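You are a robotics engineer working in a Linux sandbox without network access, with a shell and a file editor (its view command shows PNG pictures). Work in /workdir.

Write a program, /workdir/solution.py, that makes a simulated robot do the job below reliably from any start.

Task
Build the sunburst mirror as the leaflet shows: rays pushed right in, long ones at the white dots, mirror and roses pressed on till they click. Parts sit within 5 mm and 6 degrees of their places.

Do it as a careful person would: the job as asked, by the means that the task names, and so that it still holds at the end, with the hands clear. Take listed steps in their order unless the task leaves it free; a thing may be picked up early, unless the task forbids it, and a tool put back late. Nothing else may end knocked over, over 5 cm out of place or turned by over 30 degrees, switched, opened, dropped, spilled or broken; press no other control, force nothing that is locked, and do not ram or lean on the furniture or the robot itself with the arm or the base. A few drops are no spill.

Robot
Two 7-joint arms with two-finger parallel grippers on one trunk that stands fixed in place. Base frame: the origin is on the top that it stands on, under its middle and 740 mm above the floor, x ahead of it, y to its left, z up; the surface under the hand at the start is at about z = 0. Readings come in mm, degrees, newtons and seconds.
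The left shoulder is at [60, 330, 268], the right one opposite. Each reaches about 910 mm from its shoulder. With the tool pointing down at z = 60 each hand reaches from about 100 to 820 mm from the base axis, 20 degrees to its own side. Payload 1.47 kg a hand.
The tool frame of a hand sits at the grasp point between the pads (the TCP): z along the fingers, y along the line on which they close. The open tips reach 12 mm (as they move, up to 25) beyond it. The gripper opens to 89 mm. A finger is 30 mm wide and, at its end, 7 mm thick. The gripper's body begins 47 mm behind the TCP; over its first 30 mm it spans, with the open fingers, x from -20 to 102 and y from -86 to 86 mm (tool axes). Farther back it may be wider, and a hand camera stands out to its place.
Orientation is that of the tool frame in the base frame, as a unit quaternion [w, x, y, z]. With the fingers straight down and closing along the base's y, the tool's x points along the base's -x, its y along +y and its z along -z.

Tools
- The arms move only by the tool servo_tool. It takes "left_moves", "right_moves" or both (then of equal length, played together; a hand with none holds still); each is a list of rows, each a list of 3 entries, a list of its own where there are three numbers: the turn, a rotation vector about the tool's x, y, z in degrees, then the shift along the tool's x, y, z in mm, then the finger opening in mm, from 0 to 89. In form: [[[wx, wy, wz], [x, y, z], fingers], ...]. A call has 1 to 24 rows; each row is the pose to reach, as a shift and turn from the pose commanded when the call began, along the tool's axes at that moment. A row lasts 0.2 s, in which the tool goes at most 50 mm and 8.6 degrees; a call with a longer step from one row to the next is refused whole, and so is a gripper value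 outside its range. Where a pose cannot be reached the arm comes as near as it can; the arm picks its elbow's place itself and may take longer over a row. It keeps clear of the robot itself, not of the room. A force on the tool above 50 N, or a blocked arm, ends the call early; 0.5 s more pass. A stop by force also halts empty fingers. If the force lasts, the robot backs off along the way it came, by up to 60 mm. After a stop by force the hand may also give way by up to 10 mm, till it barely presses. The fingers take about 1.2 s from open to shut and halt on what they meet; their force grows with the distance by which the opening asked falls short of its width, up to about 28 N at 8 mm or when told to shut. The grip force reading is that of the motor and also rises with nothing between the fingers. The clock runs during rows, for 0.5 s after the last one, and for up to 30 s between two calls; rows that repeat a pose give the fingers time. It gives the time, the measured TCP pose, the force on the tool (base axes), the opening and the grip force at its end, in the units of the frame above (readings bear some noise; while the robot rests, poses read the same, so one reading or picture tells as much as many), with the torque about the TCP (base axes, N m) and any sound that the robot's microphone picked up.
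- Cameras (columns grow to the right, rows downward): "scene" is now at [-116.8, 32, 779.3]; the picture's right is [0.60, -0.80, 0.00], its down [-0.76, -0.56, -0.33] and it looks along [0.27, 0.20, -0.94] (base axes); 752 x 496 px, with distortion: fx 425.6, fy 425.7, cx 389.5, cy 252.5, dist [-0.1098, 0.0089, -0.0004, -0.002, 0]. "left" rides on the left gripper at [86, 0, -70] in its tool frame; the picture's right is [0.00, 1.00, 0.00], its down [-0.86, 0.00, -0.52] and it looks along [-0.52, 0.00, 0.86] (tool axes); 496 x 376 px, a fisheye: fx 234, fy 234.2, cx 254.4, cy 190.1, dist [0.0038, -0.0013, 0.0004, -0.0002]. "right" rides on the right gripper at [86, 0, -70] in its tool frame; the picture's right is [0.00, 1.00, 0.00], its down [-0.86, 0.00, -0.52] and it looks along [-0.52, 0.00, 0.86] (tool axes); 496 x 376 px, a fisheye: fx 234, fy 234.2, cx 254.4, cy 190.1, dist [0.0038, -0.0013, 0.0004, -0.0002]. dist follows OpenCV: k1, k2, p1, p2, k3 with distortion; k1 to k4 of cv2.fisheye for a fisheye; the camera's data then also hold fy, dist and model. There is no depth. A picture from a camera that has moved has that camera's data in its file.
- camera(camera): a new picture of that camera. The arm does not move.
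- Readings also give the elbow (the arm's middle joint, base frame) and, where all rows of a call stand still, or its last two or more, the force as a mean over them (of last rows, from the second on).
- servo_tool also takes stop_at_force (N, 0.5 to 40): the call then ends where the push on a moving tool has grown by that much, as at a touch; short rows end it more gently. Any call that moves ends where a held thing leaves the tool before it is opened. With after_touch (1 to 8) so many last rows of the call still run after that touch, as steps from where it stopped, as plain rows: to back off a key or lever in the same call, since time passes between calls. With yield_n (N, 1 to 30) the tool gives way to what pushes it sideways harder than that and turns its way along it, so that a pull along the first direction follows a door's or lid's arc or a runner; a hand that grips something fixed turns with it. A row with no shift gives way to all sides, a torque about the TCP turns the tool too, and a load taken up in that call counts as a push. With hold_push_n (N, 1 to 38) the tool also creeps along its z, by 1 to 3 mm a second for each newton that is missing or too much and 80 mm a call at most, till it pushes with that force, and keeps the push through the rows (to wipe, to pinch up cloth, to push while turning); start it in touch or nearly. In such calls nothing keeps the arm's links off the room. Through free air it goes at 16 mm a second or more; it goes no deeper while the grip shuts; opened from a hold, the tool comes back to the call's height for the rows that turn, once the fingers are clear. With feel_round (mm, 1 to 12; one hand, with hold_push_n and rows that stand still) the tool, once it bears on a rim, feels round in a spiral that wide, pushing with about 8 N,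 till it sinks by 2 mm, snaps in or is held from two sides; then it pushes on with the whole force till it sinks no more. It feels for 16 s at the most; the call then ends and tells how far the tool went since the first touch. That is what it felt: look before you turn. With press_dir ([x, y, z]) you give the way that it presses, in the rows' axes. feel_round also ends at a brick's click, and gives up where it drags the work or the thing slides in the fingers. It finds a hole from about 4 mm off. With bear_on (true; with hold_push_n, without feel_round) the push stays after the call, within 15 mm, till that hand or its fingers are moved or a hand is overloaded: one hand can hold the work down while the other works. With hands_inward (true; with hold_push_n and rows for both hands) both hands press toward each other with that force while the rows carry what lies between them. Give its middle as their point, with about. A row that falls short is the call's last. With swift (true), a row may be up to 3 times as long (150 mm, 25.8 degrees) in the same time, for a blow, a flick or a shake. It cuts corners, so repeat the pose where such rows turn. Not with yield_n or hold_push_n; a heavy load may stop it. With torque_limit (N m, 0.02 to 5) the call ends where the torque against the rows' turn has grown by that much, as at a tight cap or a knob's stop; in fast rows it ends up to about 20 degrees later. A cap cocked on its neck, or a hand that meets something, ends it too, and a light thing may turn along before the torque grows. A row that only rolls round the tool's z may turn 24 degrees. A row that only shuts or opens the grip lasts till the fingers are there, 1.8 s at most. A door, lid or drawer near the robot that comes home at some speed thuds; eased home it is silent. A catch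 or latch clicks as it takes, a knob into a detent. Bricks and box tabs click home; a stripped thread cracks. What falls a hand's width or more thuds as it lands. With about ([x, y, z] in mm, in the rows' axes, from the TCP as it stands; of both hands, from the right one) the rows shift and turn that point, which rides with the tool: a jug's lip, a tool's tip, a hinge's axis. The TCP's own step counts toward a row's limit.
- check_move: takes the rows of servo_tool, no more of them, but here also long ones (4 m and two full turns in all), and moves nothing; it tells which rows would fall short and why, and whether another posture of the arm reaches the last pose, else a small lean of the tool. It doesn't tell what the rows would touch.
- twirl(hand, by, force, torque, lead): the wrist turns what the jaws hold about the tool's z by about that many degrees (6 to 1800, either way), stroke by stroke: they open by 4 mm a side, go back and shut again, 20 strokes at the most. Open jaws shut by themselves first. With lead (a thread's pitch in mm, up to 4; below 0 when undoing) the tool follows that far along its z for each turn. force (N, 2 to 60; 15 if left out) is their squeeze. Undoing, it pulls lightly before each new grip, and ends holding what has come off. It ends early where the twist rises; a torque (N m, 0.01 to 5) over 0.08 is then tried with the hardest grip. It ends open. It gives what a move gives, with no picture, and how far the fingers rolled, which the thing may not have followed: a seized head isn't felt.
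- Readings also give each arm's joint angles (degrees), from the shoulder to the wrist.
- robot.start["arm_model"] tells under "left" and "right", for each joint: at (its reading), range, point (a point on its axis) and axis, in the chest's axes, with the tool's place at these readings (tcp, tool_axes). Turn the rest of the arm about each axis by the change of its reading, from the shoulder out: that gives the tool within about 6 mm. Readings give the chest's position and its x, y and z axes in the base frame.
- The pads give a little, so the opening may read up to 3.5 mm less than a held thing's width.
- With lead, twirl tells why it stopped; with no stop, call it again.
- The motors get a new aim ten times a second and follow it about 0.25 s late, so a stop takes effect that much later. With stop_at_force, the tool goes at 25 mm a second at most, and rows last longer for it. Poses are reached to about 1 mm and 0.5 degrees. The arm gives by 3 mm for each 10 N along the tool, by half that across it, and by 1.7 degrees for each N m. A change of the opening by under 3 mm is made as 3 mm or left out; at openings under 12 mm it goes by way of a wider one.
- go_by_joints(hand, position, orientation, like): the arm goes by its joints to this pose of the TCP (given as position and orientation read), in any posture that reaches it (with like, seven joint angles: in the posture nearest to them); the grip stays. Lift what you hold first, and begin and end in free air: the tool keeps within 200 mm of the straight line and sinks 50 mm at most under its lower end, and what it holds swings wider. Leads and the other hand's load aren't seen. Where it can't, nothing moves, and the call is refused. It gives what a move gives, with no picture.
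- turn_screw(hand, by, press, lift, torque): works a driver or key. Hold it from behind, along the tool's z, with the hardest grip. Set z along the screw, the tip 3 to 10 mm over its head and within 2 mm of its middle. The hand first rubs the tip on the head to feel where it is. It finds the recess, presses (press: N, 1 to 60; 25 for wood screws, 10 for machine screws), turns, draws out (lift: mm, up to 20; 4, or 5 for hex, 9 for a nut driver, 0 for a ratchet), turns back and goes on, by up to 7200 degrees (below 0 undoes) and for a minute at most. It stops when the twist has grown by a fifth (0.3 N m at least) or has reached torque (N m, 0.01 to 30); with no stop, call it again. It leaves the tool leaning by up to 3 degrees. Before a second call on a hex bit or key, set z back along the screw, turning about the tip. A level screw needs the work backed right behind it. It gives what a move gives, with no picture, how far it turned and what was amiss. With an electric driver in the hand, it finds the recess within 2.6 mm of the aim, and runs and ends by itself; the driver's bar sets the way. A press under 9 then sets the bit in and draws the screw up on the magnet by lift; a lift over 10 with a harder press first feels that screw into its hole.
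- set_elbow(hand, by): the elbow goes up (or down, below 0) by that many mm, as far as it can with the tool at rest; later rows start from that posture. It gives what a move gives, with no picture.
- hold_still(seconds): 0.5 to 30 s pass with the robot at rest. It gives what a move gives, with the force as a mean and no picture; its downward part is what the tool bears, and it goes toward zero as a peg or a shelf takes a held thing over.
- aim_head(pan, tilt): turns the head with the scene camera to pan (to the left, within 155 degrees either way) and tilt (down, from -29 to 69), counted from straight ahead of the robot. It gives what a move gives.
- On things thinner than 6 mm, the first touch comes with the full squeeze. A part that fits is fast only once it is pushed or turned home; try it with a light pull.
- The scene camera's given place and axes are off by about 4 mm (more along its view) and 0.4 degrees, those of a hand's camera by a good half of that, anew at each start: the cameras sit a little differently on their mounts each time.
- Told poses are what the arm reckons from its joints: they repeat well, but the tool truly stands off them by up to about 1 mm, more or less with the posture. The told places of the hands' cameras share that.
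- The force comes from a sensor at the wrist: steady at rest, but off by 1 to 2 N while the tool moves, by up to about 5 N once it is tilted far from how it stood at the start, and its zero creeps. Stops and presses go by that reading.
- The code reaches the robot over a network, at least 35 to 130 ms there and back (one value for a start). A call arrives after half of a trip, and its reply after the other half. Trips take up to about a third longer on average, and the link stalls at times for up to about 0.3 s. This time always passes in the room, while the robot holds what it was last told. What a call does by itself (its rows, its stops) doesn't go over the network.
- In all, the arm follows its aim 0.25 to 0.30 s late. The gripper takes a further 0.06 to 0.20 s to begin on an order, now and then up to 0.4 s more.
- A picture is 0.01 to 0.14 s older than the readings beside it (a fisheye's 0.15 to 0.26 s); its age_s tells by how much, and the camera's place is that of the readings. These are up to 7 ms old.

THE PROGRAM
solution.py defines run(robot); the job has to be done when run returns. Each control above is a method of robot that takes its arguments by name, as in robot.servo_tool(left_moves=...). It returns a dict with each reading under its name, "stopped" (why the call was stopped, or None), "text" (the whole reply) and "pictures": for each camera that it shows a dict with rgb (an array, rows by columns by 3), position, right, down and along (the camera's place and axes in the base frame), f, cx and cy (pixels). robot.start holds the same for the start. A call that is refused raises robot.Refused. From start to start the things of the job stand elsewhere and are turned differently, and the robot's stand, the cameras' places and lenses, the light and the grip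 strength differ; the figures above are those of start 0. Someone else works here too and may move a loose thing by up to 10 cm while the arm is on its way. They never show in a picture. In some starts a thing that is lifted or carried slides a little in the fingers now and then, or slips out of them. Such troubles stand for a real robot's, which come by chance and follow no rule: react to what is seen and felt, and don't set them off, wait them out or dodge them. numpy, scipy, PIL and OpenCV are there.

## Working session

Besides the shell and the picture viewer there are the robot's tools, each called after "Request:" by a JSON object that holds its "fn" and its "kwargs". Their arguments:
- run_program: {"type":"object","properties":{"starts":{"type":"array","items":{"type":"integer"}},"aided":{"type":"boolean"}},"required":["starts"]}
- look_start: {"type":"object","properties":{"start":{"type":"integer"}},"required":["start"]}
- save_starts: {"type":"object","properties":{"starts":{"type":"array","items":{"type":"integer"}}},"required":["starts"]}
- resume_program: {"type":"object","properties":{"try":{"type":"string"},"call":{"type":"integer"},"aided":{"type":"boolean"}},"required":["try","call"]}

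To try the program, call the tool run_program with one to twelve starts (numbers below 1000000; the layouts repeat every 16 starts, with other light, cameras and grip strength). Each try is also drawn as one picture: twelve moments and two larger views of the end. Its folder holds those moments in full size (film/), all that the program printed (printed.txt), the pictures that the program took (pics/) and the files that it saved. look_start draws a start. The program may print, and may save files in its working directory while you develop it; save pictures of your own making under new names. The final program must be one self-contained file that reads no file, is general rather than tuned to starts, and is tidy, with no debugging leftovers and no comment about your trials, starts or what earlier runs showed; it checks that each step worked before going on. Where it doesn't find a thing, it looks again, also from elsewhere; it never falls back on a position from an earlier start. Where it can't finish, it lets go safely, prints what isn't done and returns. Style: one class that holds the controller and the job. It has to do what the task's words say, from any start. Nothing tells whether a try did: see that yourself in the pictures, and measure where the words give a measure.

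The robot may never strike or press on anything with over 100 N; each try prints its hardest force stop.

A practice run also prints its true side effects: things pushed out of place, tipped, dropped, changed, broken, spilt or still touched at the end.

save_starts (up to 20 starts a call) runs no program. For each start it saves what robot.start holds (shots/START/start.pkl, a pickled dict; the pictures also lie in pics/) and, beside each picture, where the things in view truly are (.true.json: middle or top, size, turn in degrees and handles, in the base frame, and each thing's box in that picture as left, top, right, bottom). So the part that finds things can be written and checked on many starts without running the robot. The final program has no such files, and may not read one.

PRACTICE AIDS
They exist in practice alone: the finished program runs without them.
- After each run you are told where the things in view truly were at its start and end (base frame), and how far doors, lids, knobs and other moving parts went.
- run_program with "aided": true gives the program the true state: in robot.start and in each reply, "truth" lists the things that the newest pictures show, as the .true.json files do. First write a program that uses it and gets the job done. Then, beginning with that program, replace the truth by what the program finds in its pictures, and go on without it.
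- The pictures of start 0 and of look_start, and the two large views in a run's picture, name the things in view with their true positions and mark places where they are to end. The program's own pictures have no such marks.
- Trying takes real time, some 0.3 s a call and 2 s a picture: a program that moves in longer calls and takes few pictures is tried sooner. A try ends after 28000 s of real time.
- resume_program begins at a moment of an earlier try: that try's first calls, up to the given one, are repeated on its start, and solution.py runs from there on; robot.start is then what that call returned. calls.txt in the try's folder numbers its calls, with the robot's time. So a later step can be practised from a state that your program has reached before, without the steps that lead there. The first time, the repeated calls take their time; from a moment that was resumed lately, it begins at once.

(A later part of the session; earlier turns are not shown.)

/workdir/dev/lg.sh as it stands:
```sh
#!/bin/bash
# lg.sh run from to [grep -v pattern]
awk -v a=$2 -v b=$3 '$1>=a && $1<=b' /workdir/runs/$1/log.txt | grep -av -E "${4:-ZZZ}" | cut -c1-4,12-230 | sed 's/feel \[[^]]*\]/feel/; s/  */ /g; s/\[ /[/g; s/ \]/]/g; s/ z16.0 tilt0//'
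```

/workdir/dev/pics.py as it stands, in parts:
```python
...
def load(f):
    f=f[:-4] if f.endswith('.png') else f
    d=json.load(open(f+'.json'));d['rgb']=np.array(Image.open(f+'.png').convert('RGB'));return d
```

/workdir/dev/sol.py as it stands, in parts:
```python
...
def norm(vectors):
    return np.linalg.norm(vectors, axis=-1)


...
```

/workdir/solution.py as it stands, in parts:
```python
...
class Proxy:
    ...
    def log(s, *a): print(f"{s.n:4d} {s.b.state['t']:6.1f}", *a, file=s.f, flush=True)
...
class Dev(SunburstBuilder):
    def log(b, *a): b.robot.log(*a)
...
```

```bash
cd /workdir; for s in 3 5 7; do echo == $s; dev/lg.sh 021_start$s 0 1000 'feel|grip|posture|inhand|  part |sits|  hub|scene|inspect|touch' | cut -c1-100 | sed 's/take /t /; s/right/R/; s/left/L/; s/\[[-0-9. ]*\] \[/[/; s/, /,/g; s/servo_tool None//' | tr '\n' ';' | sed 's/; */; /g'; echo; done
```

```text
== 3
 0 explore; 31 site [366. -576. 0.] 30.0 205 [0,60,120,180,240,300,30,90,150,210,270,330]; 44 calib L [0.9,1.03,-1.72,-0.14,-0.04,0.06]; 58 calib R [-0.48,2.75,-2.66,0.26,0.09,0.1]; 58 t hub R [180,0,0,0] 12; 66 lay hub R [366. -576. 0.] 7; 76 FIT long 0; 76 t long R [180,0,0,0] 47; 107 FIT long 60; 107 t long R [0,0,0,0] 40; 112 t long R [0,0,0,0] 21; 142 PUSH long 60 14.2; 163 PUSH long 0 11.7; 187 SQUARE 8.4 8.1; 194 PUSH long 60 7.5; 217 t hub R [0,0,0,0] 6; 225 lay hub R [366. -576. 0.] 3; 234 FIT long 120; 234 t long R [0,0,0,0] 25; 264 FIT long 180; 264 t long R [0,0,0,0] 26; 269 t long R [0,0,0,0] 15; 294 FIT long 240; 294 t long R [0,0,0,0] 28; 329 PUSH long 240 10.7; 350 PUSH long 180 8.3; 369 t hub R [30,0,0,0] 8; 377 lay hub R [366. -576. 0.] 5; 391 PUSH long 120 2.1; 411 PUSH long 60 3.5; 432 FIT long 300; 432 t long R [0,0,0,0] 33; 460 PUSH long 240 4.8; 483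 FIT short 30; 483 t short R [180,0,0,0] 54; 509 FIT short 90; 509 t short R [0,0,0,0] 45; 537 FIT short 150; 537 t short R [0,0,0,0] 55; 567 FIT short 210; 567 t short R [0,0,0,0] 46; 605 PUSH long 180 7.3; 628 PUSH long 240 5.7; 646 PUSH long 120 3.0; 670 SQUARE 8.4 8.1; 678 PUSH short 210 5.1; 697 FIT short 270; 697 t short R [0,0,0,0] 45; 707 REFUSED go_by_joints it found no way there; nothing moved [-82.02683348027004,33.4003170127707; 709 REFUSED go_by_joints it found no way there; nothing moved [-82.02683348027004,33.4003170127707; 710 REFUSED go_by_joints it found no way there; nothing moved [-76.09351838430634,25.5805373096195; 712 REFUSED go_by_joints it found no way there; nothing moved [-82.02683348027004,33.4003170127707; 714 REFUSED go_by_joints it found no way there; nothing moved [-82.02683348027004,33.4003170127707; 714 TROUBLE all ways of the R arm were refused; 715 lay short R [84. -756. 6.2] 33; 721 explore; 757 FIT short 270; 757 t short R [0,0,0,0] 5; 760 t short R [0,0,0,0] 1; 782 t hub R [30,0,0,0] 7; 790 lay hub R [366. -576. 0.] 9; 803 FIT short 330; 803 t short R [0,0,0,0] 50; 836 FIT mirror 0; 836 t mirror R [300,0,0,0] 41; 855 lay mirror R [164. -788. 0.] 31; 861 FIT mirror 0; 861 t mirror R [90,0,0,0] 9; 885 !!  ['heard: snap']; 898 PUSH long 180 8.9; 
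== 5
 0 explore; 29 site [218. -670. 0.] 25.0 165 [0,60,120,180,240,300,30,90,150,210,270,330]; 41 calib L [0.05,0.61,4.99,-0.16,-0.09,0.01]; 56 calib R [0.59,-2.74,-4.98,0.03,-0.04,0.26]; 56 t hub R [150,0,0,0] 16; 64 lay hub R [218. -670. 0.] 7; 74 FIT long 0; 74 t long R [0,0,0,0] 15; 104 PUSH long 0 18.7; 123 PUSH long 0 13.7; 141 PUSH long 0 2.6; 161 t hub R [0,0,0,0] 7; 169 lay hub R [218. -670. 0.] 4; 178 FIT long 60; 178 t long R [180,0,0,0] 40; 210 FIT long 120; 210 t long R [0,0,0,0] 23; 238 FIT long 180; 238 t long R [0,0,0,0] 43; 272 PUSH long 180 3.9; 293 PUSH long 120 2.9; 312 FIT long 240; 312 t long R [0,0,0,0] 25; 323 REFUSED go_by_joints it found no way there; nothing moved [13.024435766154216,-49.172036683187; 341 FIT long 300; 341 t long R [0,0,0,0] 26; 353 REFUSED go_by_joints it found no way there; nothing moved [-1.8328656943096382,-30.93917284099; 354 REFUSED go_by_joints it found no way there; nothing moved [-34.13805670070563,-41.088254981480; 355 REFUSED go_by_joints it found no way there; nothing moved [-45.21318121019061,-27.355475406224; 356 REFUSED go_by_joints it found no way there; nothing moved [-48.94461519809269,-27.486517125176; 380 PUSH long 240 4.5; 399 PUSH long 300 5.0; 423 FIT short 30; 423 t short R [180,0,0,0] 74; 432 lay short R [-12. -660. 6.2] 32; 439 t short R [0,0,0,0] 11; 466 FIT short 90; 466 t short R [180,-15,0,0] 72; 474 lay short R [4. -644. 6.2] 7; 480 t short R [0,0,0,0] 11; 506 FIT short 150; 506 t short R [180,-15,10,0] 89; 515 lay short R [212. -84. 6.2] 36; 525 t short R [0,0,0,0] 23; 552 SQUARE 8.4 7.6; 562 PUSH long 120 16.6; 581 PUSH long 180 17.0; 600 PUSH long 60 2.4; 619 PUSH long 120 3.3; 638 PUSH short 150 15.4; 655 SQUARE 8.4 8.0; 664 t hub R [0,0,0,0] 6; 672 lay hub R [218. -670. 0.] 3; 685 PUSH short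 90 5.3; 704 FIT short 210; 704 t short R [180,-15,0,0] 77; 713 lay short R [228. -100. 6.2] 39; 722 t short R [0,0,0,0] 24; 759 SQUARE 8.4 8.0; 771 PUSH long 180 7.4; 789 PUSH long 240 4.8; 807 PUSH short 210 2.8; 826 FIT short 270; 826 t short R [180,-15,0,0] 82; 836 lay short R [228. -100. 6.2] 36; 839 REFUSED go_by_joints it found no way there; nothing moved [121.61201613619735,0.05252467026848; 840 REFUSED go_by_joints it found no way there; nothing moved [118.89922882334614,-3.0790827771890; 842 REFUSED go_by_joints it found no way there; nothing moved [121.61201613619735,0.05252467026848; 849 t short R [0,0,0,0] 16; 877 FIT short 330; 877 t short R [180,-15,0,0] 82; 887 lay short R [-28. -596. 6.2] 31; 893 t short R [0,0,0,0] 22; 
== 7
 0 explore; 29 site [-26. -734. 0.] 3.0 129 [0,60,120,180,240,300,30,90,150,210,270,330]; 45 calib R [1.51,0.36,-2.31,0.1,0.05,-0.13]; 45 t rose R [90,14,0,0] 24; 54 lay rose R [212. -836. 0.] 5; 61 t hub R [300,0,0,0] 43; 70 lay hub R [-26. -734. 0.] 33; 81 FIT long 0; 81 t long R [0,0,0,0] 26; 108 FIT long 60; 108 t long R [0,0,0,0] 18; 132 FIT long 120; 132 t long R [0,0,0,0] 29; 160 FIT long 180; 160 t long R [0,0,0,0] 12; 187 FIT long 240; 187 t long R [0,0,0,0] 26; 213 FIT long 300; 213 t long R [0,0,10,0] 42; 222 lay long R [291.9 -692. 7.2] 7; 229 t long R [0,0,0,0] 4; 254 PUSH long 240 2.6; 273 PUSH long 300 2.8; 281 FIT short 30; 281 t short R [0,0,0,0] 12; 310 FIT short 90; 310 t short R [0,0,0,0] 12; 337 FIT short 150; 337 t short R [0,0,0,0] 12; 365 FIT short 210; 365 t short R [180,0,0,0] 32; 394 FIT short 270; 394 t short R [0,-15,0,0] 39; 399 t short R [0,0,0,0] 33; 420 lay short R [292. -724. 6.2] 2; 426 FIT short 270; 426 t short R [0,0,0,0] 1; 457 PUSH long 240 7.3; 478 PUSH long 180 4.6; 496 PUSH long 300 4.3; 514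 PUSH short 270 4.7; 533 PUSH short 210 4.3; 551 t hub R [0,0,0,0] 5; 559 !! servo_tool stopped in row 5 (R hand): the held thing L the tool; the commanded pose i; 559 TROUBLE a part (hub) slipped out of the fingers; 559 explore; 587 t hub R [0,0,0,0] 4; 595 lay hub R [-26. -734. 0.] 3; 608 FIT short 330; 608 t short R [0,-15,0,0] 33; 643 PUSH long 300 8.4; 667 SQUARE 8.4 8.0; 677 PUSH long 0 7.7; 701 SQUARE 8.4 8.0; 709 PUSH long 60 4.4; 727 PUSH short 330 5.7; 745 PUSH short 270 4.0; 768 FIT mirror 0; 768 t mirror R [240,0,0,0] 58; 771 REFUSED go_by_joints it found no way there; nothing moved [-133.86046462601607,-90.11538369789; 775 t mirror R [240,0,0,0] 48; 795 lay mirror R [308. -692. 0.] 31; 801 FIT mirror 0; 801 t mirror R [30,0,0,0] 9; 824 !!  ['heard: snap']; 830 PUSH long 300 4.5; 849 PUSH long 0 5.8; 867 PUSH short 330 3.4; 893 FIT rose 60; 893 t rose R [0,0,0,0] 5; 913 !!  ['heard: snap']; 919 FIT rose 180; 919 t rose R [30,0,0,0] 13; 
```

```bash
cd /workdir; cat > /tmp/ins.py <<'E'
import re,sys,glob,pickle,numpy as np
for run in sys.argv[1:]:
    L=open(f'runs/{run}/log.txt',errors='ignore').read().splitlines()
    R={n:o for n,name,o in pickle.load(open(f'runs/{run}/replies.pkl','rb'))}
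    cur=None
    for l in L:
        n=int(l[:4]); s=l[12:].strip()
        if s.startswith(('FIT long','FIT short','PUSH')): cur=dict(h=s.replace('long ','l').replace('short ','s'),f=[],t='',st='',ih='')
        if not cur: continue
        if s.startswith('take'): cur['st']=re.findall(r'\[[^]]*\]',s)[1].replace(' ','')[1:-5]+('R' if ' 18. ' in s or ' 15. ' in s else 'T')
        if s.startswith('inhand'): cur['ih']='t'+s.split('tilt ')[1].split()[0]+' w'+s.split(' w ')[1].split()[0]
        if s.startswith('touch'): cur['t']=s.split()[1]; cur['free']=cur['f'][0]; cur['f']=[]
        if s.startswith('feel'): cur['f'].append(np.array(eval(s[s.rindex('['):])))
        if s.startswith('feel-end'): cur['end']=n
        if s.startswith('hub') and cur.get('end'):
            if 'free' in cur or cur['h'].startswith('PUSH'):
                fr=cur.get('free',cur['f'][0]); f=cur['f'] if 'free' in cur else cur['f'][1:]
                m=float(s.split('moved ')[1].split()[0])
                print(run[9:],cur['end'],cur['h'],cur['st'],cur['ih'],cur['t'],' '.join('(%.1f %.1f %.1f)'%tuple(x-fr) for x in f),'M',m,'***' if m>3 else '')
                cur=None
            else: cur['end']=None; cur['f']=[]
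E
python3 /tmp/ins.py 021_start{1,3,5,7} | sed 's/ 0\./ ./g; s/(0\./(./g; s/-0\./-./g'
```

```text
1 90 FIT l0 180,0R t0 w8.1 -.0 (.1 -.1 -.2) (.4 .1 -.9) (.1 -.0 -.1) M 1.4 
1 117 FIT l60 0,0R t0 w8.1 .35 (-.0 .2 -.1) (-.4 .2 -1.2) (-1.3 -.1 -3.0) M 3.8 ***
1 135 PUSH l0 3.5    (.0 .1 -.0) (.3 .5 -1.8) (-1.0 -.1 -2.3) M 1.3 
1 158 FIT l120 0,0R t1 w8.1 -.24 (-1.5 -.0 -3.2) M 1.3 
1 178 PUSH l60 3.1    (-.1 .1 -.0) (-.1 .5 -2.4) (-.1 .2 -2.5) (-.1 .1 -.5) (-.1 -.2 -.0) M 1.5 
1 205 FIT l180 0,0R t1 w8.1 .23 (-.2 .0 .1) (-.1 .0 .0) (-.7 .0 -1.0) (-1.3 -.1 -2.6) M .8 
1 232 FIT l240 0,0R t1 w8.1 -.32 (.0 -.4 -.2) (.4 -.8 -2.1) (-.2 .0 -.7) (-1.2 .4 -2.6) M 1.4 
1 259 FIT l300 0,0R t0 w8.1 .54 (.2 .0 -.0) (.2 .0 .0) (.2 .0 .0) (-.2 -.1 -1.6) (-1.5 .0 -4.0) M .7 
1 312 FIT s30 0,0T t3 w8.1 .11 (.1 .6 .0) (-.2 .1 -.3) (-2.0 -.5 -2.6) M 1.6 
1 344 FIT s90 0,-15R t0 w8.1 .86 (-.2 .0 .2) (-.4 .0 -1.2) (-2.8 -.0 -2.7) M 1.2 
1 376 FIT s150 0,-15R t0 w8.1 .28 (-.1 -.3 .1) (-.1 -.3 .0) (-.7 -.4 -1.4) (-2.7 -.5 -3.0) M .6 
1 416 PUSH l60 4.4    (-.0 .5 .0) (-.1 .8 -2.3) (.0 .1 -.6) (.1 .1 -.1) M .8 
1 448 FIT s210 0,-15R t1 w8.1 .5 (-.0 .0 .0) (-.9 -.4 -1.9) (-.4 .1 -1.0) (-.1 .1 -.2) M 1.3 
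1 482 FIT s270 0,-15R t1 w8.1 .73 (.1 .1 .0) (-.2 .1 -.3) (-.4 .1 -.8) M .8 
1 528 FIT s330 0,0T t91 w8.1 .62 (.0 .1 .0) (-.3 .0 -.5) (-.5 .0 -.8) M .5 
1 597 PUSH l120 3.5    (-.0 .6 -.0) (-2.0 .6 -4.6) (-.1 .3 -.5) (-.2 .4 -.6) M 1.0 
1 759 PUSH l180 3.7    (-.2 -.6 -2.2) (.0 .0 -.6) (-.1 -.3 -.4) M .8 
3 102 FIT l0 180,0R t0 w8.1 -.09 (.6 .2 .2) (.3 .2 -.1) (.3 .2 -.1) (.2 .2 -.1) (.6 .4 -1.3) (1.7 -.2 -3.8) M .5 
3 137 FIT l60 0,0R t1 w8.1 1.02 (-.0 .2 .0) (-.1 .2 .1) (.0 .3 .2) (.0 .3 .2) (-1.0 .5 -1.1) (-1.5 -.0 -2.8) M 16.6 ***
3 157 PUSH l60 14.2    (-.0 .0 -.0) (-.5 .3 -1.8) (-1.4 .8 -3.2) M 4.2 ***
3 189 PUSH l0 11.7    (.5 .3 -1.9) (-1.6 .1 -3.0) M 1.8 
3 211 PUSH l60 7.5    (.0 .2 -.1) (.0 .2 -.1) (-.2 .1 -2.3) (-.3 .1 -1.4) (-1.0 .3 -2.3) M .7 
3 259 FIT l120 0,0R t0 w8.1 .28 (.1 .1 .1) (.3 .3 -.1) (.3 .4 -.1) (-.2 .3 -1.3) (-.8 1.0 -2.8) M 2.3 
3 289 FIT l180 0,0R t4 w8.1 .33 (.0 .1 -.3) M 3.3 ***
3 320 FIT l240 0,0R t6 w8.1 .42 (-.0 -.4 .0) (.1 -.6 -1.8) (-1.0 -.9 -2.8) M 11.5 ***
3 345 PUSH l240 10.7    (-1.0 .1 -2.3) (-.0 -.0 -.2) (-.1 .0 -.1) (-1.4 .1 -2.5) (-.2 -.3 -.3) (-.2 -.3 -.4) M .8 
3 364 PUSH l180 8.3    (-.0 -.1 .0) (-.1 .5 -2.5) (.0 .2 -.5) (.2 .4 .0) M 1.2 
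3 406 PUSH l120 2.1    (.0 .2 .0) (.2 -.1 -2.2) (-.2 .1 -2.4) (-.2 .3 -.6) (.0 .7 -.1) M .5 
3 427 PUSH l60 3.5    (.0 .4 .0) (-.2 -.3 -2.3) (-.1 .1 -.3) (-.2 -.7 -2.4) (-.2 -.1 -.2) (-.0 -.1 .3) M .9 
3 455 FIT l300 0,0R t0 w8.1 .18 (-.2 .3 -1.1) M 2.7 
3 472 PUSH l240 4.8    (.1 .6 -1.7) (-1.5 .2 -2.4) M 1.0 
3 504 FIT s30 180,0R t0 w8.1 .0 (.4 -.4 -1.6) (.2 .2 -.2) M 1.0 
3 531 FIT s90 0,0R t0 w8.1 .4 (-.1 .2 -.0) (-.2 -.2 -1.9) (-1.4 .2 -2.9) M 1.4 
3 561 FIT s150 0,0R t1 w8.1 .53 (-.1 -.2 -.2) (-.1 -.2 -.2) (-.7 -.1 -1.7) (-2.1 .1 -2.8) M 1.5 
3 593 FIT s210 0,0R t0 w8.1 .25 (.5 -.0 .2) (.2 -.3 .1) (.4 -.3 .2) (.4 -.3 .2) (.2 -.3 -1.8) (-1.7 .3 -4.2) M 8.0 ***
3 623 PUSH l180 7.3    (.0 .0 .0) (-.0 .0 .1) (.1 .2 -2.1) (-.4 .1 -2.4) (-.2 -.0 -.6) (.1 .0 -.2) M 1.2 
3 641 PUSH l240 5.7    (.3 .4 -2.4) (-.1 -.1 -.7) (.0 -.2 .0) M 1.1 
3 673 PUSH l120 3.0    (-.2 -.1 -2.4) (-.1 -.1 -1.1) (-.3 -.5 -.5) M 1.0 
3 692 PUSH s210 5.1    (-.0 .0 .0) (.1 .4 -2.4) (-.1 .2 -.9) (-.3 .0 .0) M 1.2 
3 777 FIT s270 0,0T t3 w8.1 .48 (-.7 -.3 -.1) M 1.0 
3 824 FIT s330 0,0R t0 w8.1 .22 (-.2 -.0 .0) (-.5 .1 -.7) (-2.8 -.2 -3.7) M 1.0 
5 99 FIT l0 0,0R t1 w8.0 -.68 (-1.0 -.1 -2.5) (-.1 -.1 -1.2) (.0 .0 -.3) M 20.3 ***
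5 118 PUSH l0 18.7    (-.0 .0 -.0) (.2 -.2 -2.4) (-.2 -.0 -.7) (-1.9 -.1 -3.1) M 13.1 ***
5 136 PUSH l0 13.7    (-.1 -.0 .2) (-.2 -.0 -1.4) (-1.4 -.3 -2.9) M 2.9 
5 156 PUSH l0 2.6    (-.0 .0 .0) (.1 -.3 -2.2) (-.3 -.2 -2.5) (.2 .5 -.5) (-.1 -.0 -.2) M 1.3 
5 205 FIT l60 180,0R t0 w8.0 .6 (.2 -.1 -.0) (.1 -.1 -.0) (.1 -.1 -.1) (.1 -.1 -.1) (.0 -.2 -.4) (.9 -.1 -2.6) M .6 
5 233 FIT l120 0,0R t0 w8.0 .38 (.2 .1 -.3) M 1.3 
5 265 FIT l180 0,0R t1 w8.0 .13 (-.1 -.0 -.0) (-.1 -.0 -.1) (-.4 .1 -1.8) (-1.4 .3 -3.2) M 5.0 ***
5 288 PUSH l180 3.9    (.0 .5 -.0) (-1.7 .9 -2.7) (.0 .3 -.3) (.1 .2 -.3) (.1 .3 -.3) (-1.8 .7 -2.9) M 1.4 
5 307 PUSH l120 2.9    (.0 .1 .0) (.2 .9 -2.5) (-.0 .1 -.5) (.1 .2 -.3) M 1.0 
5 336 FIT l240 0,0R t0 w8.0 .24 (.1 .1 -.2) M 2.6 
5 371 FIT l300 0,0R t2 w8.0 -.34 (-.2 .1 -1.1) (-1.2 .0 -1.1) M 5.3 ***
5 394 PUSH l240 4.5    (-.1 -.1 -.1) (-.9 -.6 -3.2) (-.2 -.0 -.5) (-.1 -.1 -.0) M 1.0 
5 412 PUSH l300 5.0    (.7 -1.1 -2.4) (.0 -.3 -.4) (-.0 -.1 -.1) M 1.7 
5 461 FIT s30 0,0T t2 w8.0 .34 (.0 .0 .0) (-.1 -.0 -1.1) (-1.5 -.2 -2.6) M 1.3 
5 501 FIT s90 0,0T t3 w8.0 .01 (.0 .2 .1) (-.2 .2 -1.2) (-1.0 -.1 -2.6) M 1.6 
5 553 FIT s150 0,0T t18 w8.4 .47 (-2.3 .1 -3.4) M 18.5 ***
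5 576 PUSH l120 16.6    (.1 -.2 .1) (.3 .5 -2.3) (.1 -.1 -.4) (-.1 -.0 -.0) M .8 
5 595 PUSH l180 17.0    (.1 -.4 -.0) (-.1 -.1 -2.6) (-.1 -.1 -.5) (-1.0 .2 -3.1) M 1.7 
5 614 PUSH l60 2.4    (.1 .2 .0) (.0 .3 .0) (-.5 .2 -1.1) (-1.4 1.1 -2.4) M 1.0 
5 633 PUSH l120 3.3    (-.0 -.1 -.0) (-.2 .2 -2.1) (-.2 -.1 -.8) (-.1 -.1 -.2) M 1.4 
5 659 PUSH s150 15.4    (-.1 .2 .1) (-.4 .7 -2.4) (-.2 .2 -.3) (-2.2 .1 -2.9) M .9 
5 699 PUSH s90 5.3    (-.0 -.0 .0) (-.1 .1 -2.2) (-.3 -.2 -1.2) (-1.2 -.2 -2.4) M 1.0 
5 760 FIT s210 0,0T t8 w8.4 .39 (-1.6 .0 -3.0) M 4.8 ***
5 784 PUSH l180 7.4    (-1.2 .3 -2.2) (-.1 .1 -.3) (-.1 -.4 -.1) M 2.0 
5 802 PUSH l240 4.8    (-.5 -.3 -2.7) (-.1 -.1 -.4) (.2 -.3 -.2) M 1.6 
5 821 PUSH s210 2.8    (-.1 -.5 -.3) (-1.9 -.5 -2.8) (-.5 -.2 -.6) (-.7 .5 -.3) M 2.3 
5 872 FIT s270 0,0T t2 w8.0 .04 (-.3 -.4 .0) (-.5 -.6 -1.7) (-1.9 -.9 -3.4) M 1.5 
7 103 FIT l0 0,0R t0 w8.0 .63 (-.1 .2 -.2) (-.5 .3 -.8) (-1.0 -.3 -2.9) M .5 
7 127 FIT l60 0,0R t0 w8.0 .69 (-.3 -.0 -1.0) (-.9 .1 -2.4) M 1.2 
7 154 FIT l120 0,0R t0 w8.0 -.02 (-.2 .2 -.1) (.0 -.0 -1.3) (-1.3 -.1 -3.0) M 1.7 
7 180 FIT l180 0,0R t0 w8.0 1.24 (.2 -.5 .0) (.3 -.3 -1.7) (-.7 .1 -2.2) M 1.7 
7 208 FIT l240 0,0R t2 w8.0 -.88 (.4 .6 -1.2) (-.1 -.0 -.4) M 1.1 
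7 249 FIT l300 0,0T t7 w8.4 -.18 (.0 .3 .2) M 2.8 
7 268 PUSH l240 2.6    (-.0 -.1 .0) (-.6 -1.1 -3.5) (-.1 -.4 -.4) (-.1 -.3 -.3) M 2.9 
7 305 FIT s30 0,0R t16 w8.0 1.26 (-.1 .5 -.1) (-.0 .5 -2.2) (-.5 .2 -1.4) (-1.8 -.3 -2.6) M .6 
7 332 FIT s90 0,0R t0 w8.0 .75 (-.2 -.2 .0) (-.5 -.1 -1.2) (-.9 -.2 -2.6) M .8 
7 360 FIT s150 0,0R t0 w8.0 .33 (.1 .0 .2) (.1 .1 -1.5) (-1.5 .2 -3.0) M 1.3 
7 389 FIT s210 180,0R t0 w8.0 1.73 (-.0 -.2 .0) (.4 -.0 -.6) (1.4 -.1 -3.3) M 3.8 ***
7 446 FIT s270 0,0T t6 w8.0 .28 (.3 -.1 .0) (-.1 -.0 -1.8) (-1.3 -.5 -3.0) M 5.7 ***
7 473 PUSH l240 7.3    (.0 -.3 -.0) (-.4 -.8 -2.5) (-.0 -.2 -.3) (-.0 -.2 -.2) (-.6 -1.0 -2.8) (-1.3 -.0 -2.8) M 2.4 
7 491 PUSH l180 4.6    (-1.6 .3 -2.5) (-.2 .0 -.3) (-.4 .0 -.2) M 2.1 
7 509 PUSH l300 4.3    (.0 .0 .0) (-.3 .1 -1.5) (-.9 -.8 -2.5) M 1.6 
7 528 PUSH s270 4.7    (.1 -.0 .0) (-.1 -.3 -2.1) (-.0 .1 -.7) (-.5 -.3 -.2) M 1.2 
7 546 PUSH s210 4.3    (.2 -.1 -.1) (.0 -.2 -.8) (-.1 .5 -.1) M 2.7 
7 632 FIT s330 0,-15R t1 w8.0 2.45 (.4 -.4 .2) (.3 -.1 .1) (.3 -.1 .1) (-.4 -.2 -1.2) (-1.8 -.1 -2.4) M 6.9 ***
7 672 PUSH l300 8.4    (-.0 .0 -.0) (-.0 .0 .0) (.5 -.9 -2.6) (.0 -.0 -.6) (-.9 .0 -.2) M 2.4 
7 704 PUSH l0 7.7    (.1 .4 .0) (.3 .1 -1.8) (1.5 .0 -3.0) M 1.2 
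7 722 PUSH l60 4.4    (.3 .4 -2.1) (-.2 -.1 -.7) (.0 -.1 -.1) M 1.3 
7 740 PUSH s330 5.7    (.1 -.2 -.0) (-.2 -.1 -1.9) (-1.0 -.4 -2.8) M 1.7 
7 757 PUSH s270 4.0    (-.3 -.4 -1.9) (-1.5 -.5 -2.6) M 1.7 
7 844 PUSH l300 4.5    (.1 .4 .0) (.3 -.3 -2.2) (-.1 .3 -.4) (-.1 .1 -.0) M 1.6 
7 862 PUSH l0 5.8    (-.0 .2 -.1) (.1 .1 -2.0) (1.4 .2 -2.7) M .9 
7 882 PUSH s330 3.4    (.0 .1 -.1) (.3 -.3 -2.3) (.0 -.1 -2.5) (.0 .1 -.6) (-.1 -.3 -.6) M 1.5 
```

```bash
cd /workdir; cat > /tmp/ins2.py <<'E'
import re,sys,glob,pickle,numpy as np
from scipy.spatial.transform import Rotation
def vec(s): return np.array([float(x) for x in s.strip('[]').split()])
for run in sys.argv[1:]:
    L=open(f'runs/{run}/log.txt',errors='ignore').read().splitlines()
    R={n:o for n,name,o in pickle.load(open(f'runs/{run}/replies.pkl','rb'))}
    cur=None
    for l in L:
        n=int(l[:4]); s=l[12:].strip()
        if s.startswith(('FIT long','FIT short')): cur=dict(h=s[4:].replace('long ','l').replace('short ','s'),a=[],b=[])
        if s.startswith('PUSH'): cur=None
        if not cur: continue
        if s.startswith('take'): cur['hand']=s.split()[2]; cur['st']=re.findall(r'\[[^]]*\]',s)[1].replace(' ','')[1:-5]+('R' if ' 18. ' in s or ' 15. ' in s else 'T')
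        if s.startswith('hub') and not cur.get('end'): cur['hub']=vec(re.findall(r'\[[^]]*\]',s)[0]); cur['yaw']=float(s.split(']')[1].split()[0])
        if s.startswith('sits'): v=re.findall(r'\[[^]]*\]',s); cur['at']=vec(v[0])+vec(v[1])
        if s.startswith('touch'): cur['t']=n
        if s.startswith('feel') and 'at' in cur: cur['b' if 't' in cur else 'a'].append(n)
        if s.startswith('feel-end') and 't' in cur: cur['end']=n
        if s.startswith('hub') and cur.get('end'):
            h=cur['hand']; ang=np.radians(cur['yaw']+float(cur['h'][1:])); u=np.array([np.cos(ang),np.sin(ang),0]); w=np.array([-u[1],u[0],0])
            def F(n): return np.array(R[n].get(h+'_mean force',R[n][h+'_ft_force']))
            def T(n):
                p=np.array(R[n][h+'_position'])+Rotation.from_quat(np.roll(R[n][h+'_orientation'],-1)).apply(cur['at'])-[*cur['hub'],0]
                return p@u,p@w,p[2]
            fr=F(cur['a'][0]-1); m=float(s.split('moved ')[1].split()[0]); t=cur['t']
            print(run[9:],t,cur['h'],cur['st'],'top',' '.join('%.1f:%.1f'%(T(k)[2]-26.5,(F(k)-fr)[2]) for k in cur['a'][-2:]),'| y%.1f z%.1f'%(T(t+1)[1],T(t+1)[2]-12.3),'| y%.1f'%T(t+2)[1],' '.join('%.1f:%.1f'%(T(k)[2]-12.3,(F(k)-fr)[2]) for k in [t+2]+cur['b']),'r%.1f'%(T(cur['end'])[0]-44),'M',m,'***' if m>3 else '')
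            cur=None
E
python3 /tmp/ins2.py 021_start{0,1,3,5,7,10,11} | sed 's/\([ :yzr-]\)0\./\1./g'
```

```text
0 96 l0 0,0R top -.0:.4 -.1:2.3 | y-.5 z.6 | y-.6 .9:.2 .0:.3 .0:.3 .5:.7 r.2 M .4 
0 138 l60 0,0T top -.0:.3 -.6:1.6 | y.2 z.1 | y.1 .0:.9 -.1:.3 r-.0 M 2.3 
0 164 l120 0,15R top -.0:.1 -.1:1.6 | y.0 z.5 | y.0 .1:.1 .1:.1 -.1:1.6 .3:2.9 r-.4 M .5 
0 262 l180 0,0T top .4:.2 .1:1.1 | y-.4 z.6 | y-.6 .5:-.2 .5:-.1 .4:1.4 .4:2.8 r-.3 M 1.1 
0 303 l240 0,0T top .5:.2 .4:1.3 | y.4 z.6 | y.0 1.0:.1 1.0:.2 -.4:.2 -.4:.2 -.4:.2 -.5:1.4 .5:3.1 r-.0 M .3 
0 332 l300 180,-15R top .7:.3 .0:.8 | y.2 z.3 | y-.6 .7:.3 .5:.3 r.1 M .9 
0 383 s30 0,0R top .3:.2 .0:1.0 | y.4 z.2 | y.1 .4:-.0 .4:.0 -.5:1.1 .2:3.2 r.1 M 1.3 
0 417 s90 0,0R top -.4:.1 -.8:1.4 | y-.0 z-.3 | y-.1 -.3:.1 -.3:.1 -1.3:.1 -1.3:.0 -1.6:1.7 -.8:2.9 r-.2 M 10.1 ***
0 605 s150 0,0R top .3:.5 .3:2.4 | y-.2 z.8 | y.1 .4:.2 .4:.2 .3:2.0 .4:1.0 .8:.3 r-.3 M .5 
0 644 s210 0,0R top .0:.2 -.1:2.3 | y.1 z.1 | y.2 .4:.0 -.4:.4 .4:2.5 r-.3 M .8 
0 674 s270 180,0R top .2:.1 -.0:1.7 | y.1 z.2 | y-.2 .5:1.1 .4:.3 r-.9 M 2.7 
1 85 l0 180,0R top -.3:.1 -.6:1.4 | y1.4 z1.0 | y.9 .5:.1 .5:.2 -.1:.9 -.1:.0 r-.2 M 1.4 
1 112 l60 0,0R top .2:-.1 .1:1.7 | y-.1 z.5 | y-.2 .3:.1 .3:.1 -.1:1.1 .4:2.9 r-.7 M 3.8 ***
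1 155 l120 0,0R top .8:.1 .1:.6 | y.8 z-.0 | y-.0 .6:1.2 .2:3.4 r-.9 M 1.3 
1 199 l180 0,0R top -.0:.2 -.2:2.1 | y-.2 z.1 | y-.4 -.4:.1 -.4:.2 -.4:.2 -1.0:1.3 .2:2.8 r-.5 M .8 
1 226 l240 0,0R top .1:.5 -.1:1.9 | y.0 z-.2 | y.1 -.1:.3 -.1:.2 -.2:2.1 -.1:.7 .4:2.6 r-1.3 M 1.4 
1 252 l300 0,0R top .4:.3 .4:1.6 | y.2 z.5 | y-.3 .8:.0 -.4:.1 -.3:.0 -.3:.1 -.4:1.7 .4:4.0 r.1 M .7 
1 307 s30 0,0T top .2:.2 -.1:.8 | y-.5 z-.1 | y-.3 .1:.3 -.1:.1 -.9:.4 .1:2.7 r-.2 M 1.6 
1 339 s90 0,-15R top .4:.5 .3:2.4 | y.5 z.6 | y.5 .9:-.1 .9:-.1 .5:1.4 .5:3.4 r.2 M 1.2 
1 370 s150 0,-15R top .6:.2 -.0:1.1 | y-.2 z.1 | y.4 -.1:.1 -.1:.1 -.1:.1 -.6:1.7 .4:3.8 r-.1 M .6 
1 442 s210 0,-15R top .8:.2 .4:1.2 | y.4 z1.0 | y.5 .9:.2 .9:.1 .9:2.2 .9:1.2 .9:.3 r.2 M 1.3 
1 477 s270 0,-15R top .8:.1 .0:2.0 | y-.5 z1.2 | y.1 .7:.0 .7:.0 -.3:.4 .6:1.0 r-.2 M .8 
1 523 s330 0,0T top .7:.1 .0:2.2 | y.5 z.4 | y.2 .6:-.0 .6:.0 -.2:.6 .5:.8 r.3 M .5 
3 94 l0 180,0R top .0:.5 -.2:1.8 | y-.3 z.6 | y.1 .0:-.1 .0:-.1 -1.1:.1 -1.1:.2 -1.1:.2 -1.2:1.4 -.3:3.8 r.3 M .5 
3 129 l60 0,0R top .3:.4 .3:1.9 | y.4 z1.0 | y.2 1.2:.2 1.2:.2 1.2:.2 -.1:.0 -.1:.0 -.1:1.4 -.2:3.1 r.4 M 16.6 ***
3 252 l120 0,0R top .4:.2 .2:1.0 | y.6 z.7 | y.7 .7:.0 .7:-.1 -.4:.1 -.4:.1 -.8:1.3 .3:2.7 r-.2 M 2.3 
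3 286 l180 0,0R top 1.1:.1 .1:.6 | y-.4 z.4 | y-.9 .6:.7 .4:.6 r-.2 M 3.3 ***
3 315 l240 0,0R top .5:.0 .4:1.7 | y.2 z.4 | y-.2 .4:-.1 .4:-.2 .5:1.6 .3:2.6 r-1.2 M 11.5 ***
3 452 l300 0,0R top .4:-.0 .3:1.3 | y-.5 z.4 | y-.6 .7:.8 .9:.9 r-.7 M 2.7 
3 500 s30 180,0R top -.7:-.1 -.7:1.9 | y-.1 z-.5 | y-.5 .3:.1 -.0:1.3 -.2:-.2 r.3 M 1.0 
3 526 s90 0,0R top .6:.2 .1:1.2 | y-.3 z-.3 | y-.5 -.3:-.1 -.3:-.1 -.3:1.7 .2:2.8 r-.3 M 1.4 
3 555 s150 0,0R top -.0:.5 .0:2.5 | y.7 z-.0 | y.6 .1:-.1 .1:-.1 .1:-.1 -.3:1.4 .3:2.5 r-.3 M 1.5 
3 585 s210 0,0R top -.3:.6 -.2:2.2 | y.1 z-.3 | y-.0 .2:.2 .2:.2 -.9:.2 -.9:.1 -.9:.1 -1.0:2.1 -.2:4.5 r.1 M 8.0 ***
3 774 s270 0,0T top .8:.0 .3:1.1 | y.5 z.3 | y.1 .5:.7 .5:.5 r-.4 M 1.0 
3 819 s330 0,0R top .5:.2 .0:.8 | y-.1 z.5 | y-.3 .5:.3 .4:.3 -.7:1.0 .3:4.0 r.3 M 1.0 
5 94 l0 0,0R top -.3:.2 -1.0:1.0 | y.5 z.5 | y.3 .1:2.4 .1:2.7 .7:1.3 1.6:.5 r-.5 M 20.3 ***
5 197 l60 180,0R top .2:.2 .0:1.6 | y-.5 z.8 | y-.8 1.0:.1 1.0:.2 .0:.2 .0:.2 .0:.3 -.8:.6 -.0:2.8 r.2 M .6 
5 230 l120 0,0R top .4:.1 .2:1.5 | y-.0 z-.1 | y-.4 .3:.5 .3:.3 r-.7 M 1.3 
5 259 l180 0,0R top .5:.1 .0:.8 | y.2 z-.1 | y-.4 -.2:.2 -.2:.2 -.2:.2 -.5:1.9 .3:3.4 r-.5 M 5.0 ***
5 333 l240 0,0R top .4:.2 .0:1.1 | y-.8 z.1 | y-.1 .5:.7 .5:.3 r-.7 M 2.6 
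5 367 l300 0,0R top -.7:.3 -.8:2.0 | y.6 z.9 | y.5 -.1:2.4 .3:1.1 1.4:1.1 r.3 M 5.3 ***
5 456 s30 0,0T top .2:.2 -.1:1.8 | y-.1 z.6 | y.1 .5:.1 .4:.1 -.2:1.2 .1:2.7 r-.8 M 1.3 
5 496 s90 0,0T top .5:.1 -.2:1.0 | y-.1 z.3 | y-.5 .0:.0 .0:.0 -.4:1.3 .2:2.7 r-.7 M 1.6 
5 543 s150 0,0T top .2:.1 -.1:2.1 | y.1 z.1 | y.5 .4:-.0 1.1:3.5 r-.2 M 18.5 ***
5 743 s210 0,0T top .1:.1 -.2:1.5 | y-.8 z.6 | y-.9 .3:.0 1.2:3.1 r-.7 M 4.8 ***
5 867 s270 0,0T top .2:.2 -.3:2.5 | y.1 z-.5 | y.1 -.6:.0 -.5:.0 -.9:1.7 -.2:3.4 r-.6 M 1.5 
7 98 l0 0,0R top .2:.5 .3:2.1 | y.4 z-.4 | y.2 -.2:.2 -.2:.3 -.4:.9 .6:3.0 r-.1 M .5 
7 123 l60 0,0R top .1:.3 .2:2.0 | y.4 z-.3 | y.9 .6:.0 -.0:1.1 .3:2.4 r-.2 M 1.2 
7 149 l120 0,0R top .4:.0 .2:1.8 | y.3 z-.1 | y-.3 -.2:.2 -.2:.3 -.7:1.5 .7:3.1 r-.9 M 1.7 
7 175 l180 0,0R top 1.4:.4 .7:.7 | y-.6 z1.5 | y.1 1.1:.2 1.1:.2 .9:2.0 .9:2.5 r-.2 M 1.7 
7 204 l240 0,0R top -1.2:.1 -1.2:1.9 | y1.7 z-1.0 | y1.6 -.7:6.1 -.0:1.2 .1:.4 r-.5 M 1.1 
7 246 l300 0,0T top .0:.1 -.1:1.7 | y.6 z.0 | y.3 .1:1.2 .2:.0 r-.3 M 2.8 
7 299 s30 0,0R top 1.4:-.1 1.0:1.2 | y.1 z1.3 | y-.2 1.5:.2 1.5:.1 1.4:2.2 1.4:1.4 1.8:2.6 r-.7 M .6 
7 327 s90 0,0R top .5:.0 .3:1.9 | y-.3 z.6 | y.0 .7:-.1 .7:-.1 .3:1.2 .7:2.6 r-.5 M .8 
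7 355 s150 0,0R top .6:.2 .2:1.1 | y-.0 z.2 | y-.1 .1:-.0 .1:.0 -.1:1.7 .4:3.2 r-.3 M 1.3 
7 384 s210 180,0R top 1.0:.1 1.1:2.7 | y-.3 z1.6 | y-.0 1.3:.1 1.3:.1 .6:.7 1.2:3.4 r-1.1 M 3.8 ***
7 441 s270 0,0T top 1.1:.0 .2:.9 | y.4 z.4 | y.1 .5:-.0 .5:-.0 .3:1.8 .4:3.0 r-.4 M 5.7 ***
7 625 s330 0,-15R top 1.7:.5 1.8:2.5 | y.6 z2.0 | y.8 2.1:-.3 2.2:-.3 1.0:-.1 1.0:-.2 .7:1.3 1.5:2.8 r-.7 M 6.9 ***
10 124 l0 0,0R top .3:.2 .0:1.5 | y-.6 z-.5 | y-1.0 -.1:.2 -.1:.2 -.5:.9 .3:2.7 r-.7 M .5 
10 153 l60 0,0R top -.1:.0 -.2:1.5 | y-.3 z.3 | y.5 .1:-.0 -.2:1.1 .2:2.1 r-.1 M .8 
10 195 l120 0,0T top .2:.2 -.4:2.0 | y.7 z-.6 | y.1 -.4:.0 -.4:.0 -1.2:.4 -.4:2.2 r-.5 M 1.4 
10 225 l180 0,0R top .9:.2 .4:1.0 | y.5 z1.0 | y.6 .9:.6 .9:.2 r-.2 M 2.6 
10 254 l240 0,0R top .2:.5 .2:2.1 | y.5 z.3 | y-.1 .2:.3 .6:.4 r-.3 M .8 
10 296 l300 0,0T top -.1:.6 -.3:2.1 | y.6 z.9 | y.7 .4:-.0 .4:-.0 -.1:1.2 .0:1.6 r-.1 M 2.9 
11 93 l0 180,0R top -.0:.1 -.4:.7 | y.3 z1.6 | y.5 .8:3.3 1.1:3.0 1.7:2.5 1.7:3.1 2.4:1.5 3.6:.4 r-.4 M 19.4 ***
```

```bash
cd /workdir; cat > /tmp/ins3.py <<'E'
import re,sys,glob,pickle,numpy as np
from scipy.spatial.transform import Rotation
np.set_printoptions(precision=1,suppress=True)
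for spec in sys.argv[1:]:
    st,t,k=map(int,spec.split(':')[1:]); run=spec.split(':')[0]
    R={n:o for n,name,o in pickle.load(open(f'runs/{run}_start{st}/replies.pkl','rb'))}
    h='left' if R[t]['left_position'][2]<R[t]['right_position'][2] else 'right'
    print('==',spec); H0=None
    for n in range(t,t+k):
        o=R[n]; p=np.array(o[h+'_position']); T=o.get('truth') or []
        H=[x for x in T if 'hub' in x['name']][0]; r=min([x for x in T if ' ray' in x['name'] and 'rack' not in x['name']],key=lambda x:np.linalg.norm(np.array(x['centre'])-p))
        if H0 is None: H0=np.array(H['centre']); u=(p-H0)*[1,1,0]; u/=np.linalg.norm(u); B=np.array([u,[-u[1],u[0],0],[0,0,1]]); f0=np.array(R[t-2].get(h+'_mean force'))
        print(n,'hub',B@(H['centre']-H0),H['yaw'],H['tilt'],'ray',B@(r['centre']-H0),r['yaw'],r['tilt'],'F',B@(o.get(h+'_mean force',o[h+'_ft_force'])-f0),'M',np.round(1000*B@o[h+'_moment']),o[h+'_grip_width'])
E
python3 /tmp/ins3.py 021:3:129:9 021:3:315:6 021:3:585:9 021:0:417:8 021:5:259:7 021:7:441:6| sed 's/  */ /g; s/\. / /g; s/\.\]/]/g; s/\[ /[/g; s/ \]/]/g; s/\.0 / /g'
```

```text
== 021:3:129:9
129 hub [0 0 0] 90 0 ray [140.3 -1.7 10] -30 1 F [0.3 0.1 2.2] M [-27 169 20] 8.1
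130 hub [0 0 0] 90 0 ray [150.6 -1.5 -3] -30 1 F [0.2 0.2 0.4] M [-51 29 0] 8.1
131 hub [0 0 0] 90 0 ray [141.2 -1.2 -2] -30 1 F [0.2 -0.1 0.5] M [-29 30 0] 8.1
132 hub [0 0 0] 90 0 ray [141.2 -1.2 -2] -30 1 F [0.3 -0 0.5] M [-20 35 10] 8.1
133 hub [0 0 0] 90 0 ray [141.2 -1.2 -2] -30 1 F [0.3 -0 0.5] M [-20 35 0] 8.1
134 hub [0 0 0] 90 0 ray [140.3 -1.7 -4] -30 1 F [0.2 0.1 0.3] M [-32 16 10] 8.1
135 hub [0 0 0] 90 0 ray [140.3 -1.7 -4] -30 1 F [0.3 0.1 0.3] M [-29 30 10] 8.1
136 hub [-0.9 -0.5 0] 90 0 ray [141.2 -1.2 -4] -30 1 F [1.3 0.3 1.7] M [-74 211 10] 8.1
137 hub [-14.8 -0.4 0] 91 0 ray [125 -1.2 -4] -30 1 F [1.8 -0.2 3.4] M [-25 205 30] 8.1
== 021:3:315:6
315 hub [0 0 0] 90 0 ray [139.3 0.2 10] 150 0 F [-0.4 0.1 1.6] M [48 97 -10] 8.1
316 hub [0 0 0] 90 0 ray [149.1 1.2 -3] 150 0 F [0.4 -0.1 -0.1] M [82 -22 10] 8.1
317 hub [0 0 0] 90 0 ray [140.2 0.7 -3] 151 0 F [0.3 -0.3 -0.2] M [93 -62 0] 8.1
318 hub [0 0 0] 90 0 ray [140.2 0.7 -3] 151 0 F [0.3 -0.3 -0.3] M [114 -38 10] 8.1
319 hub [-0.9 -0.5 0] 90 0 ray [139.3 0.2 -4] 151 0 F [0.2 -0.5 1.5] M [114 123 20] 8.1
320 hub [-11.2 -0.6 0] 91 0 ray [123.2 0.2 -4] 151 0 F [1.4 -0.8 2.5] M [107 176 40] 8.1
== 021:3:585:9
585 hub [0 0 0] -30 0 ray [112 -0.7 10] 0 1 F [0 0.2 2.2] M [-109 211 20] 8.1
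586 hub [0 0 0] -30 0 ray [122 -0.7 -4] 0 0 F [-0.4 0.1 0.1] M [-100 61 0] 8.1
587 hub [0 1 0] -30 0 ray [112 -0.7 -3] 0 0 F [-0.4 0 0.2] M [-70 80 0] 8.1
588 hub [0 1 0] -30 0 ray [112 -0.7 -3] 0 0 F [-0.4 -0.1 0.2] M [-90 71 0] 8.1
589 hub [0 1 0] -30 0 ray [112 -0.7 -4] 0 0 F [-0.2 -0.3 0.3] M [-30 80 10] 8.1
590 hub [0 1 0] -30 0 ray [112 -0.7 -4] 0 0 F [-0.3 -0.3 0.2] M [-20 80 10] 8.1
591 hub [0 1 0] -30 0 ray [112 -0.7 -4] 0 0 F [-0.3 -0.3 0.2] M [-30 50 0] 8.1
592 hub [0 1 0] -30 0 ray [112 -0.7 -5] 0 1 F [-0.1 -0.3 2.2] M [-19 190 10] 8.1
593 hub [-7 1 0] -30 0 ray [97 -0.6 -4] 0 1 F [1.8 0.2 4.6] M [-78 280 -20] 8.1
== 021:0:417:8
417 hub [0 0 0] -121 0 ray [111 0.1 10] -91 1 F [0.2 0.1 1.2] M [20 40 -20] 8.1
418 hub [0 0 0] -121 0 ray [121 0.2 -3] -91 1 F [-0 -0 -0.1] M [0 -30 -10] 8.1
419 hub [-1 1 0] -121 0 ray [111 0.1 -3] -91 1 F [0.1 0.1 -0.1] M [10 -10 0] 8.1
420 hub [-1 1 0] -121 0 ray [111 0.1 -3] -91 1 F [0.1 0.1 -0] M [-10 -10 0] 8.1
421 hub [-1 1 0] -121 0 ray [111 0.1 -4] -91 1 F [0.1 -0 -0.1] M [10 -20 -10] 8.1
422 hub [-1 1 0] -121 0 ray [111 0.1 -5] -91 1 F [0.1 -0.1 -0.1] M [20 -10 0] 8.1
423 hub [-1 1 0] -121 0 ray [111 0.1 -5] -91 1 F [0.3 -0.1 1.5] M [30 40 -20] 8.1
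424 hub [-9 0.9 0] -120 0 ray [96 0.9 -4] -91 1 F [1.9 0.3 2.7] M [-21 90 -10] 8.1
== 021:5:259:7
259 hub [0 0 0] 25 0 ray [139.5 -0.4 10] 85 1 F [0.1 -0.1 0.6] M [91 -2 30] 8.0
260 hub [0 0 0] 25 0 ray [149.5 0.5 -4] 85 1 F [-0 0.1 0.1] M [82 -23 20] 8.0
261 hub [0 0 0] 25 0 ray [140.5 -0.3 -4] 85 1 F [0.1 -0 0] M [72 -24 20] 8.0
262 hub [0 0 0] 25 0 ray [140.5 -0.3 -4] 85 1 F [0.1 -0 0] M [61 -15 20] 8.0
263 hub [0 0 0] 25 0 ray [140.5 -0.3 -4] 85 1 F [0.1 -0 0.1] M [71 -14 20] 8.0
264 hub [0 0 0] 25 0 ray [139.5 -0.4 -4] 85 1 F [0.4 0.1 1.8] M [80 127 30] 8.0
265 hub [-5 -0.4 0] 25 0 ray [124.5 -0.6 -4] 85 1 F [1.5 0.3 3.2] M [116 170 10] 8.0
== 021:7:441:6
441 hub [0 0 0] 66 0 ray [111.5 0.3 10] 156 6 F [0 0.3 0.9] M [17 -14 -30] 8.0
442 hub [0 0 0] 66 0 ray [121.3 0.3 -3] 156 6 F [-0.3 -0.1 -0.1] M [55 -74 0] 8.0
443 hub [-0.4 0.9 0] 66 0 ray [111.5 0.3 -4] 156 5 F [-0.3 -0.2 -0] M [51 -65 0] 8.0
444 hub [-0.4 0.9 0] 66 0 ray [111.5 0.3 -4] 156 5 F [-0.3 -0.1 -0] M [42 -69 0] 8.0
445 hub [-0.4 0.9 0] 66 0 ray [111.5 0.3 -4] 156 5 F [0.1 -0.1 1.8] M [38 39 -10] 8.0
446 hub [-7.1 1.2 0] 66 0 ray [95.8 1 -4] 156 5 F [1.3 -0.5 3] M [57 69 20] 8.0
```

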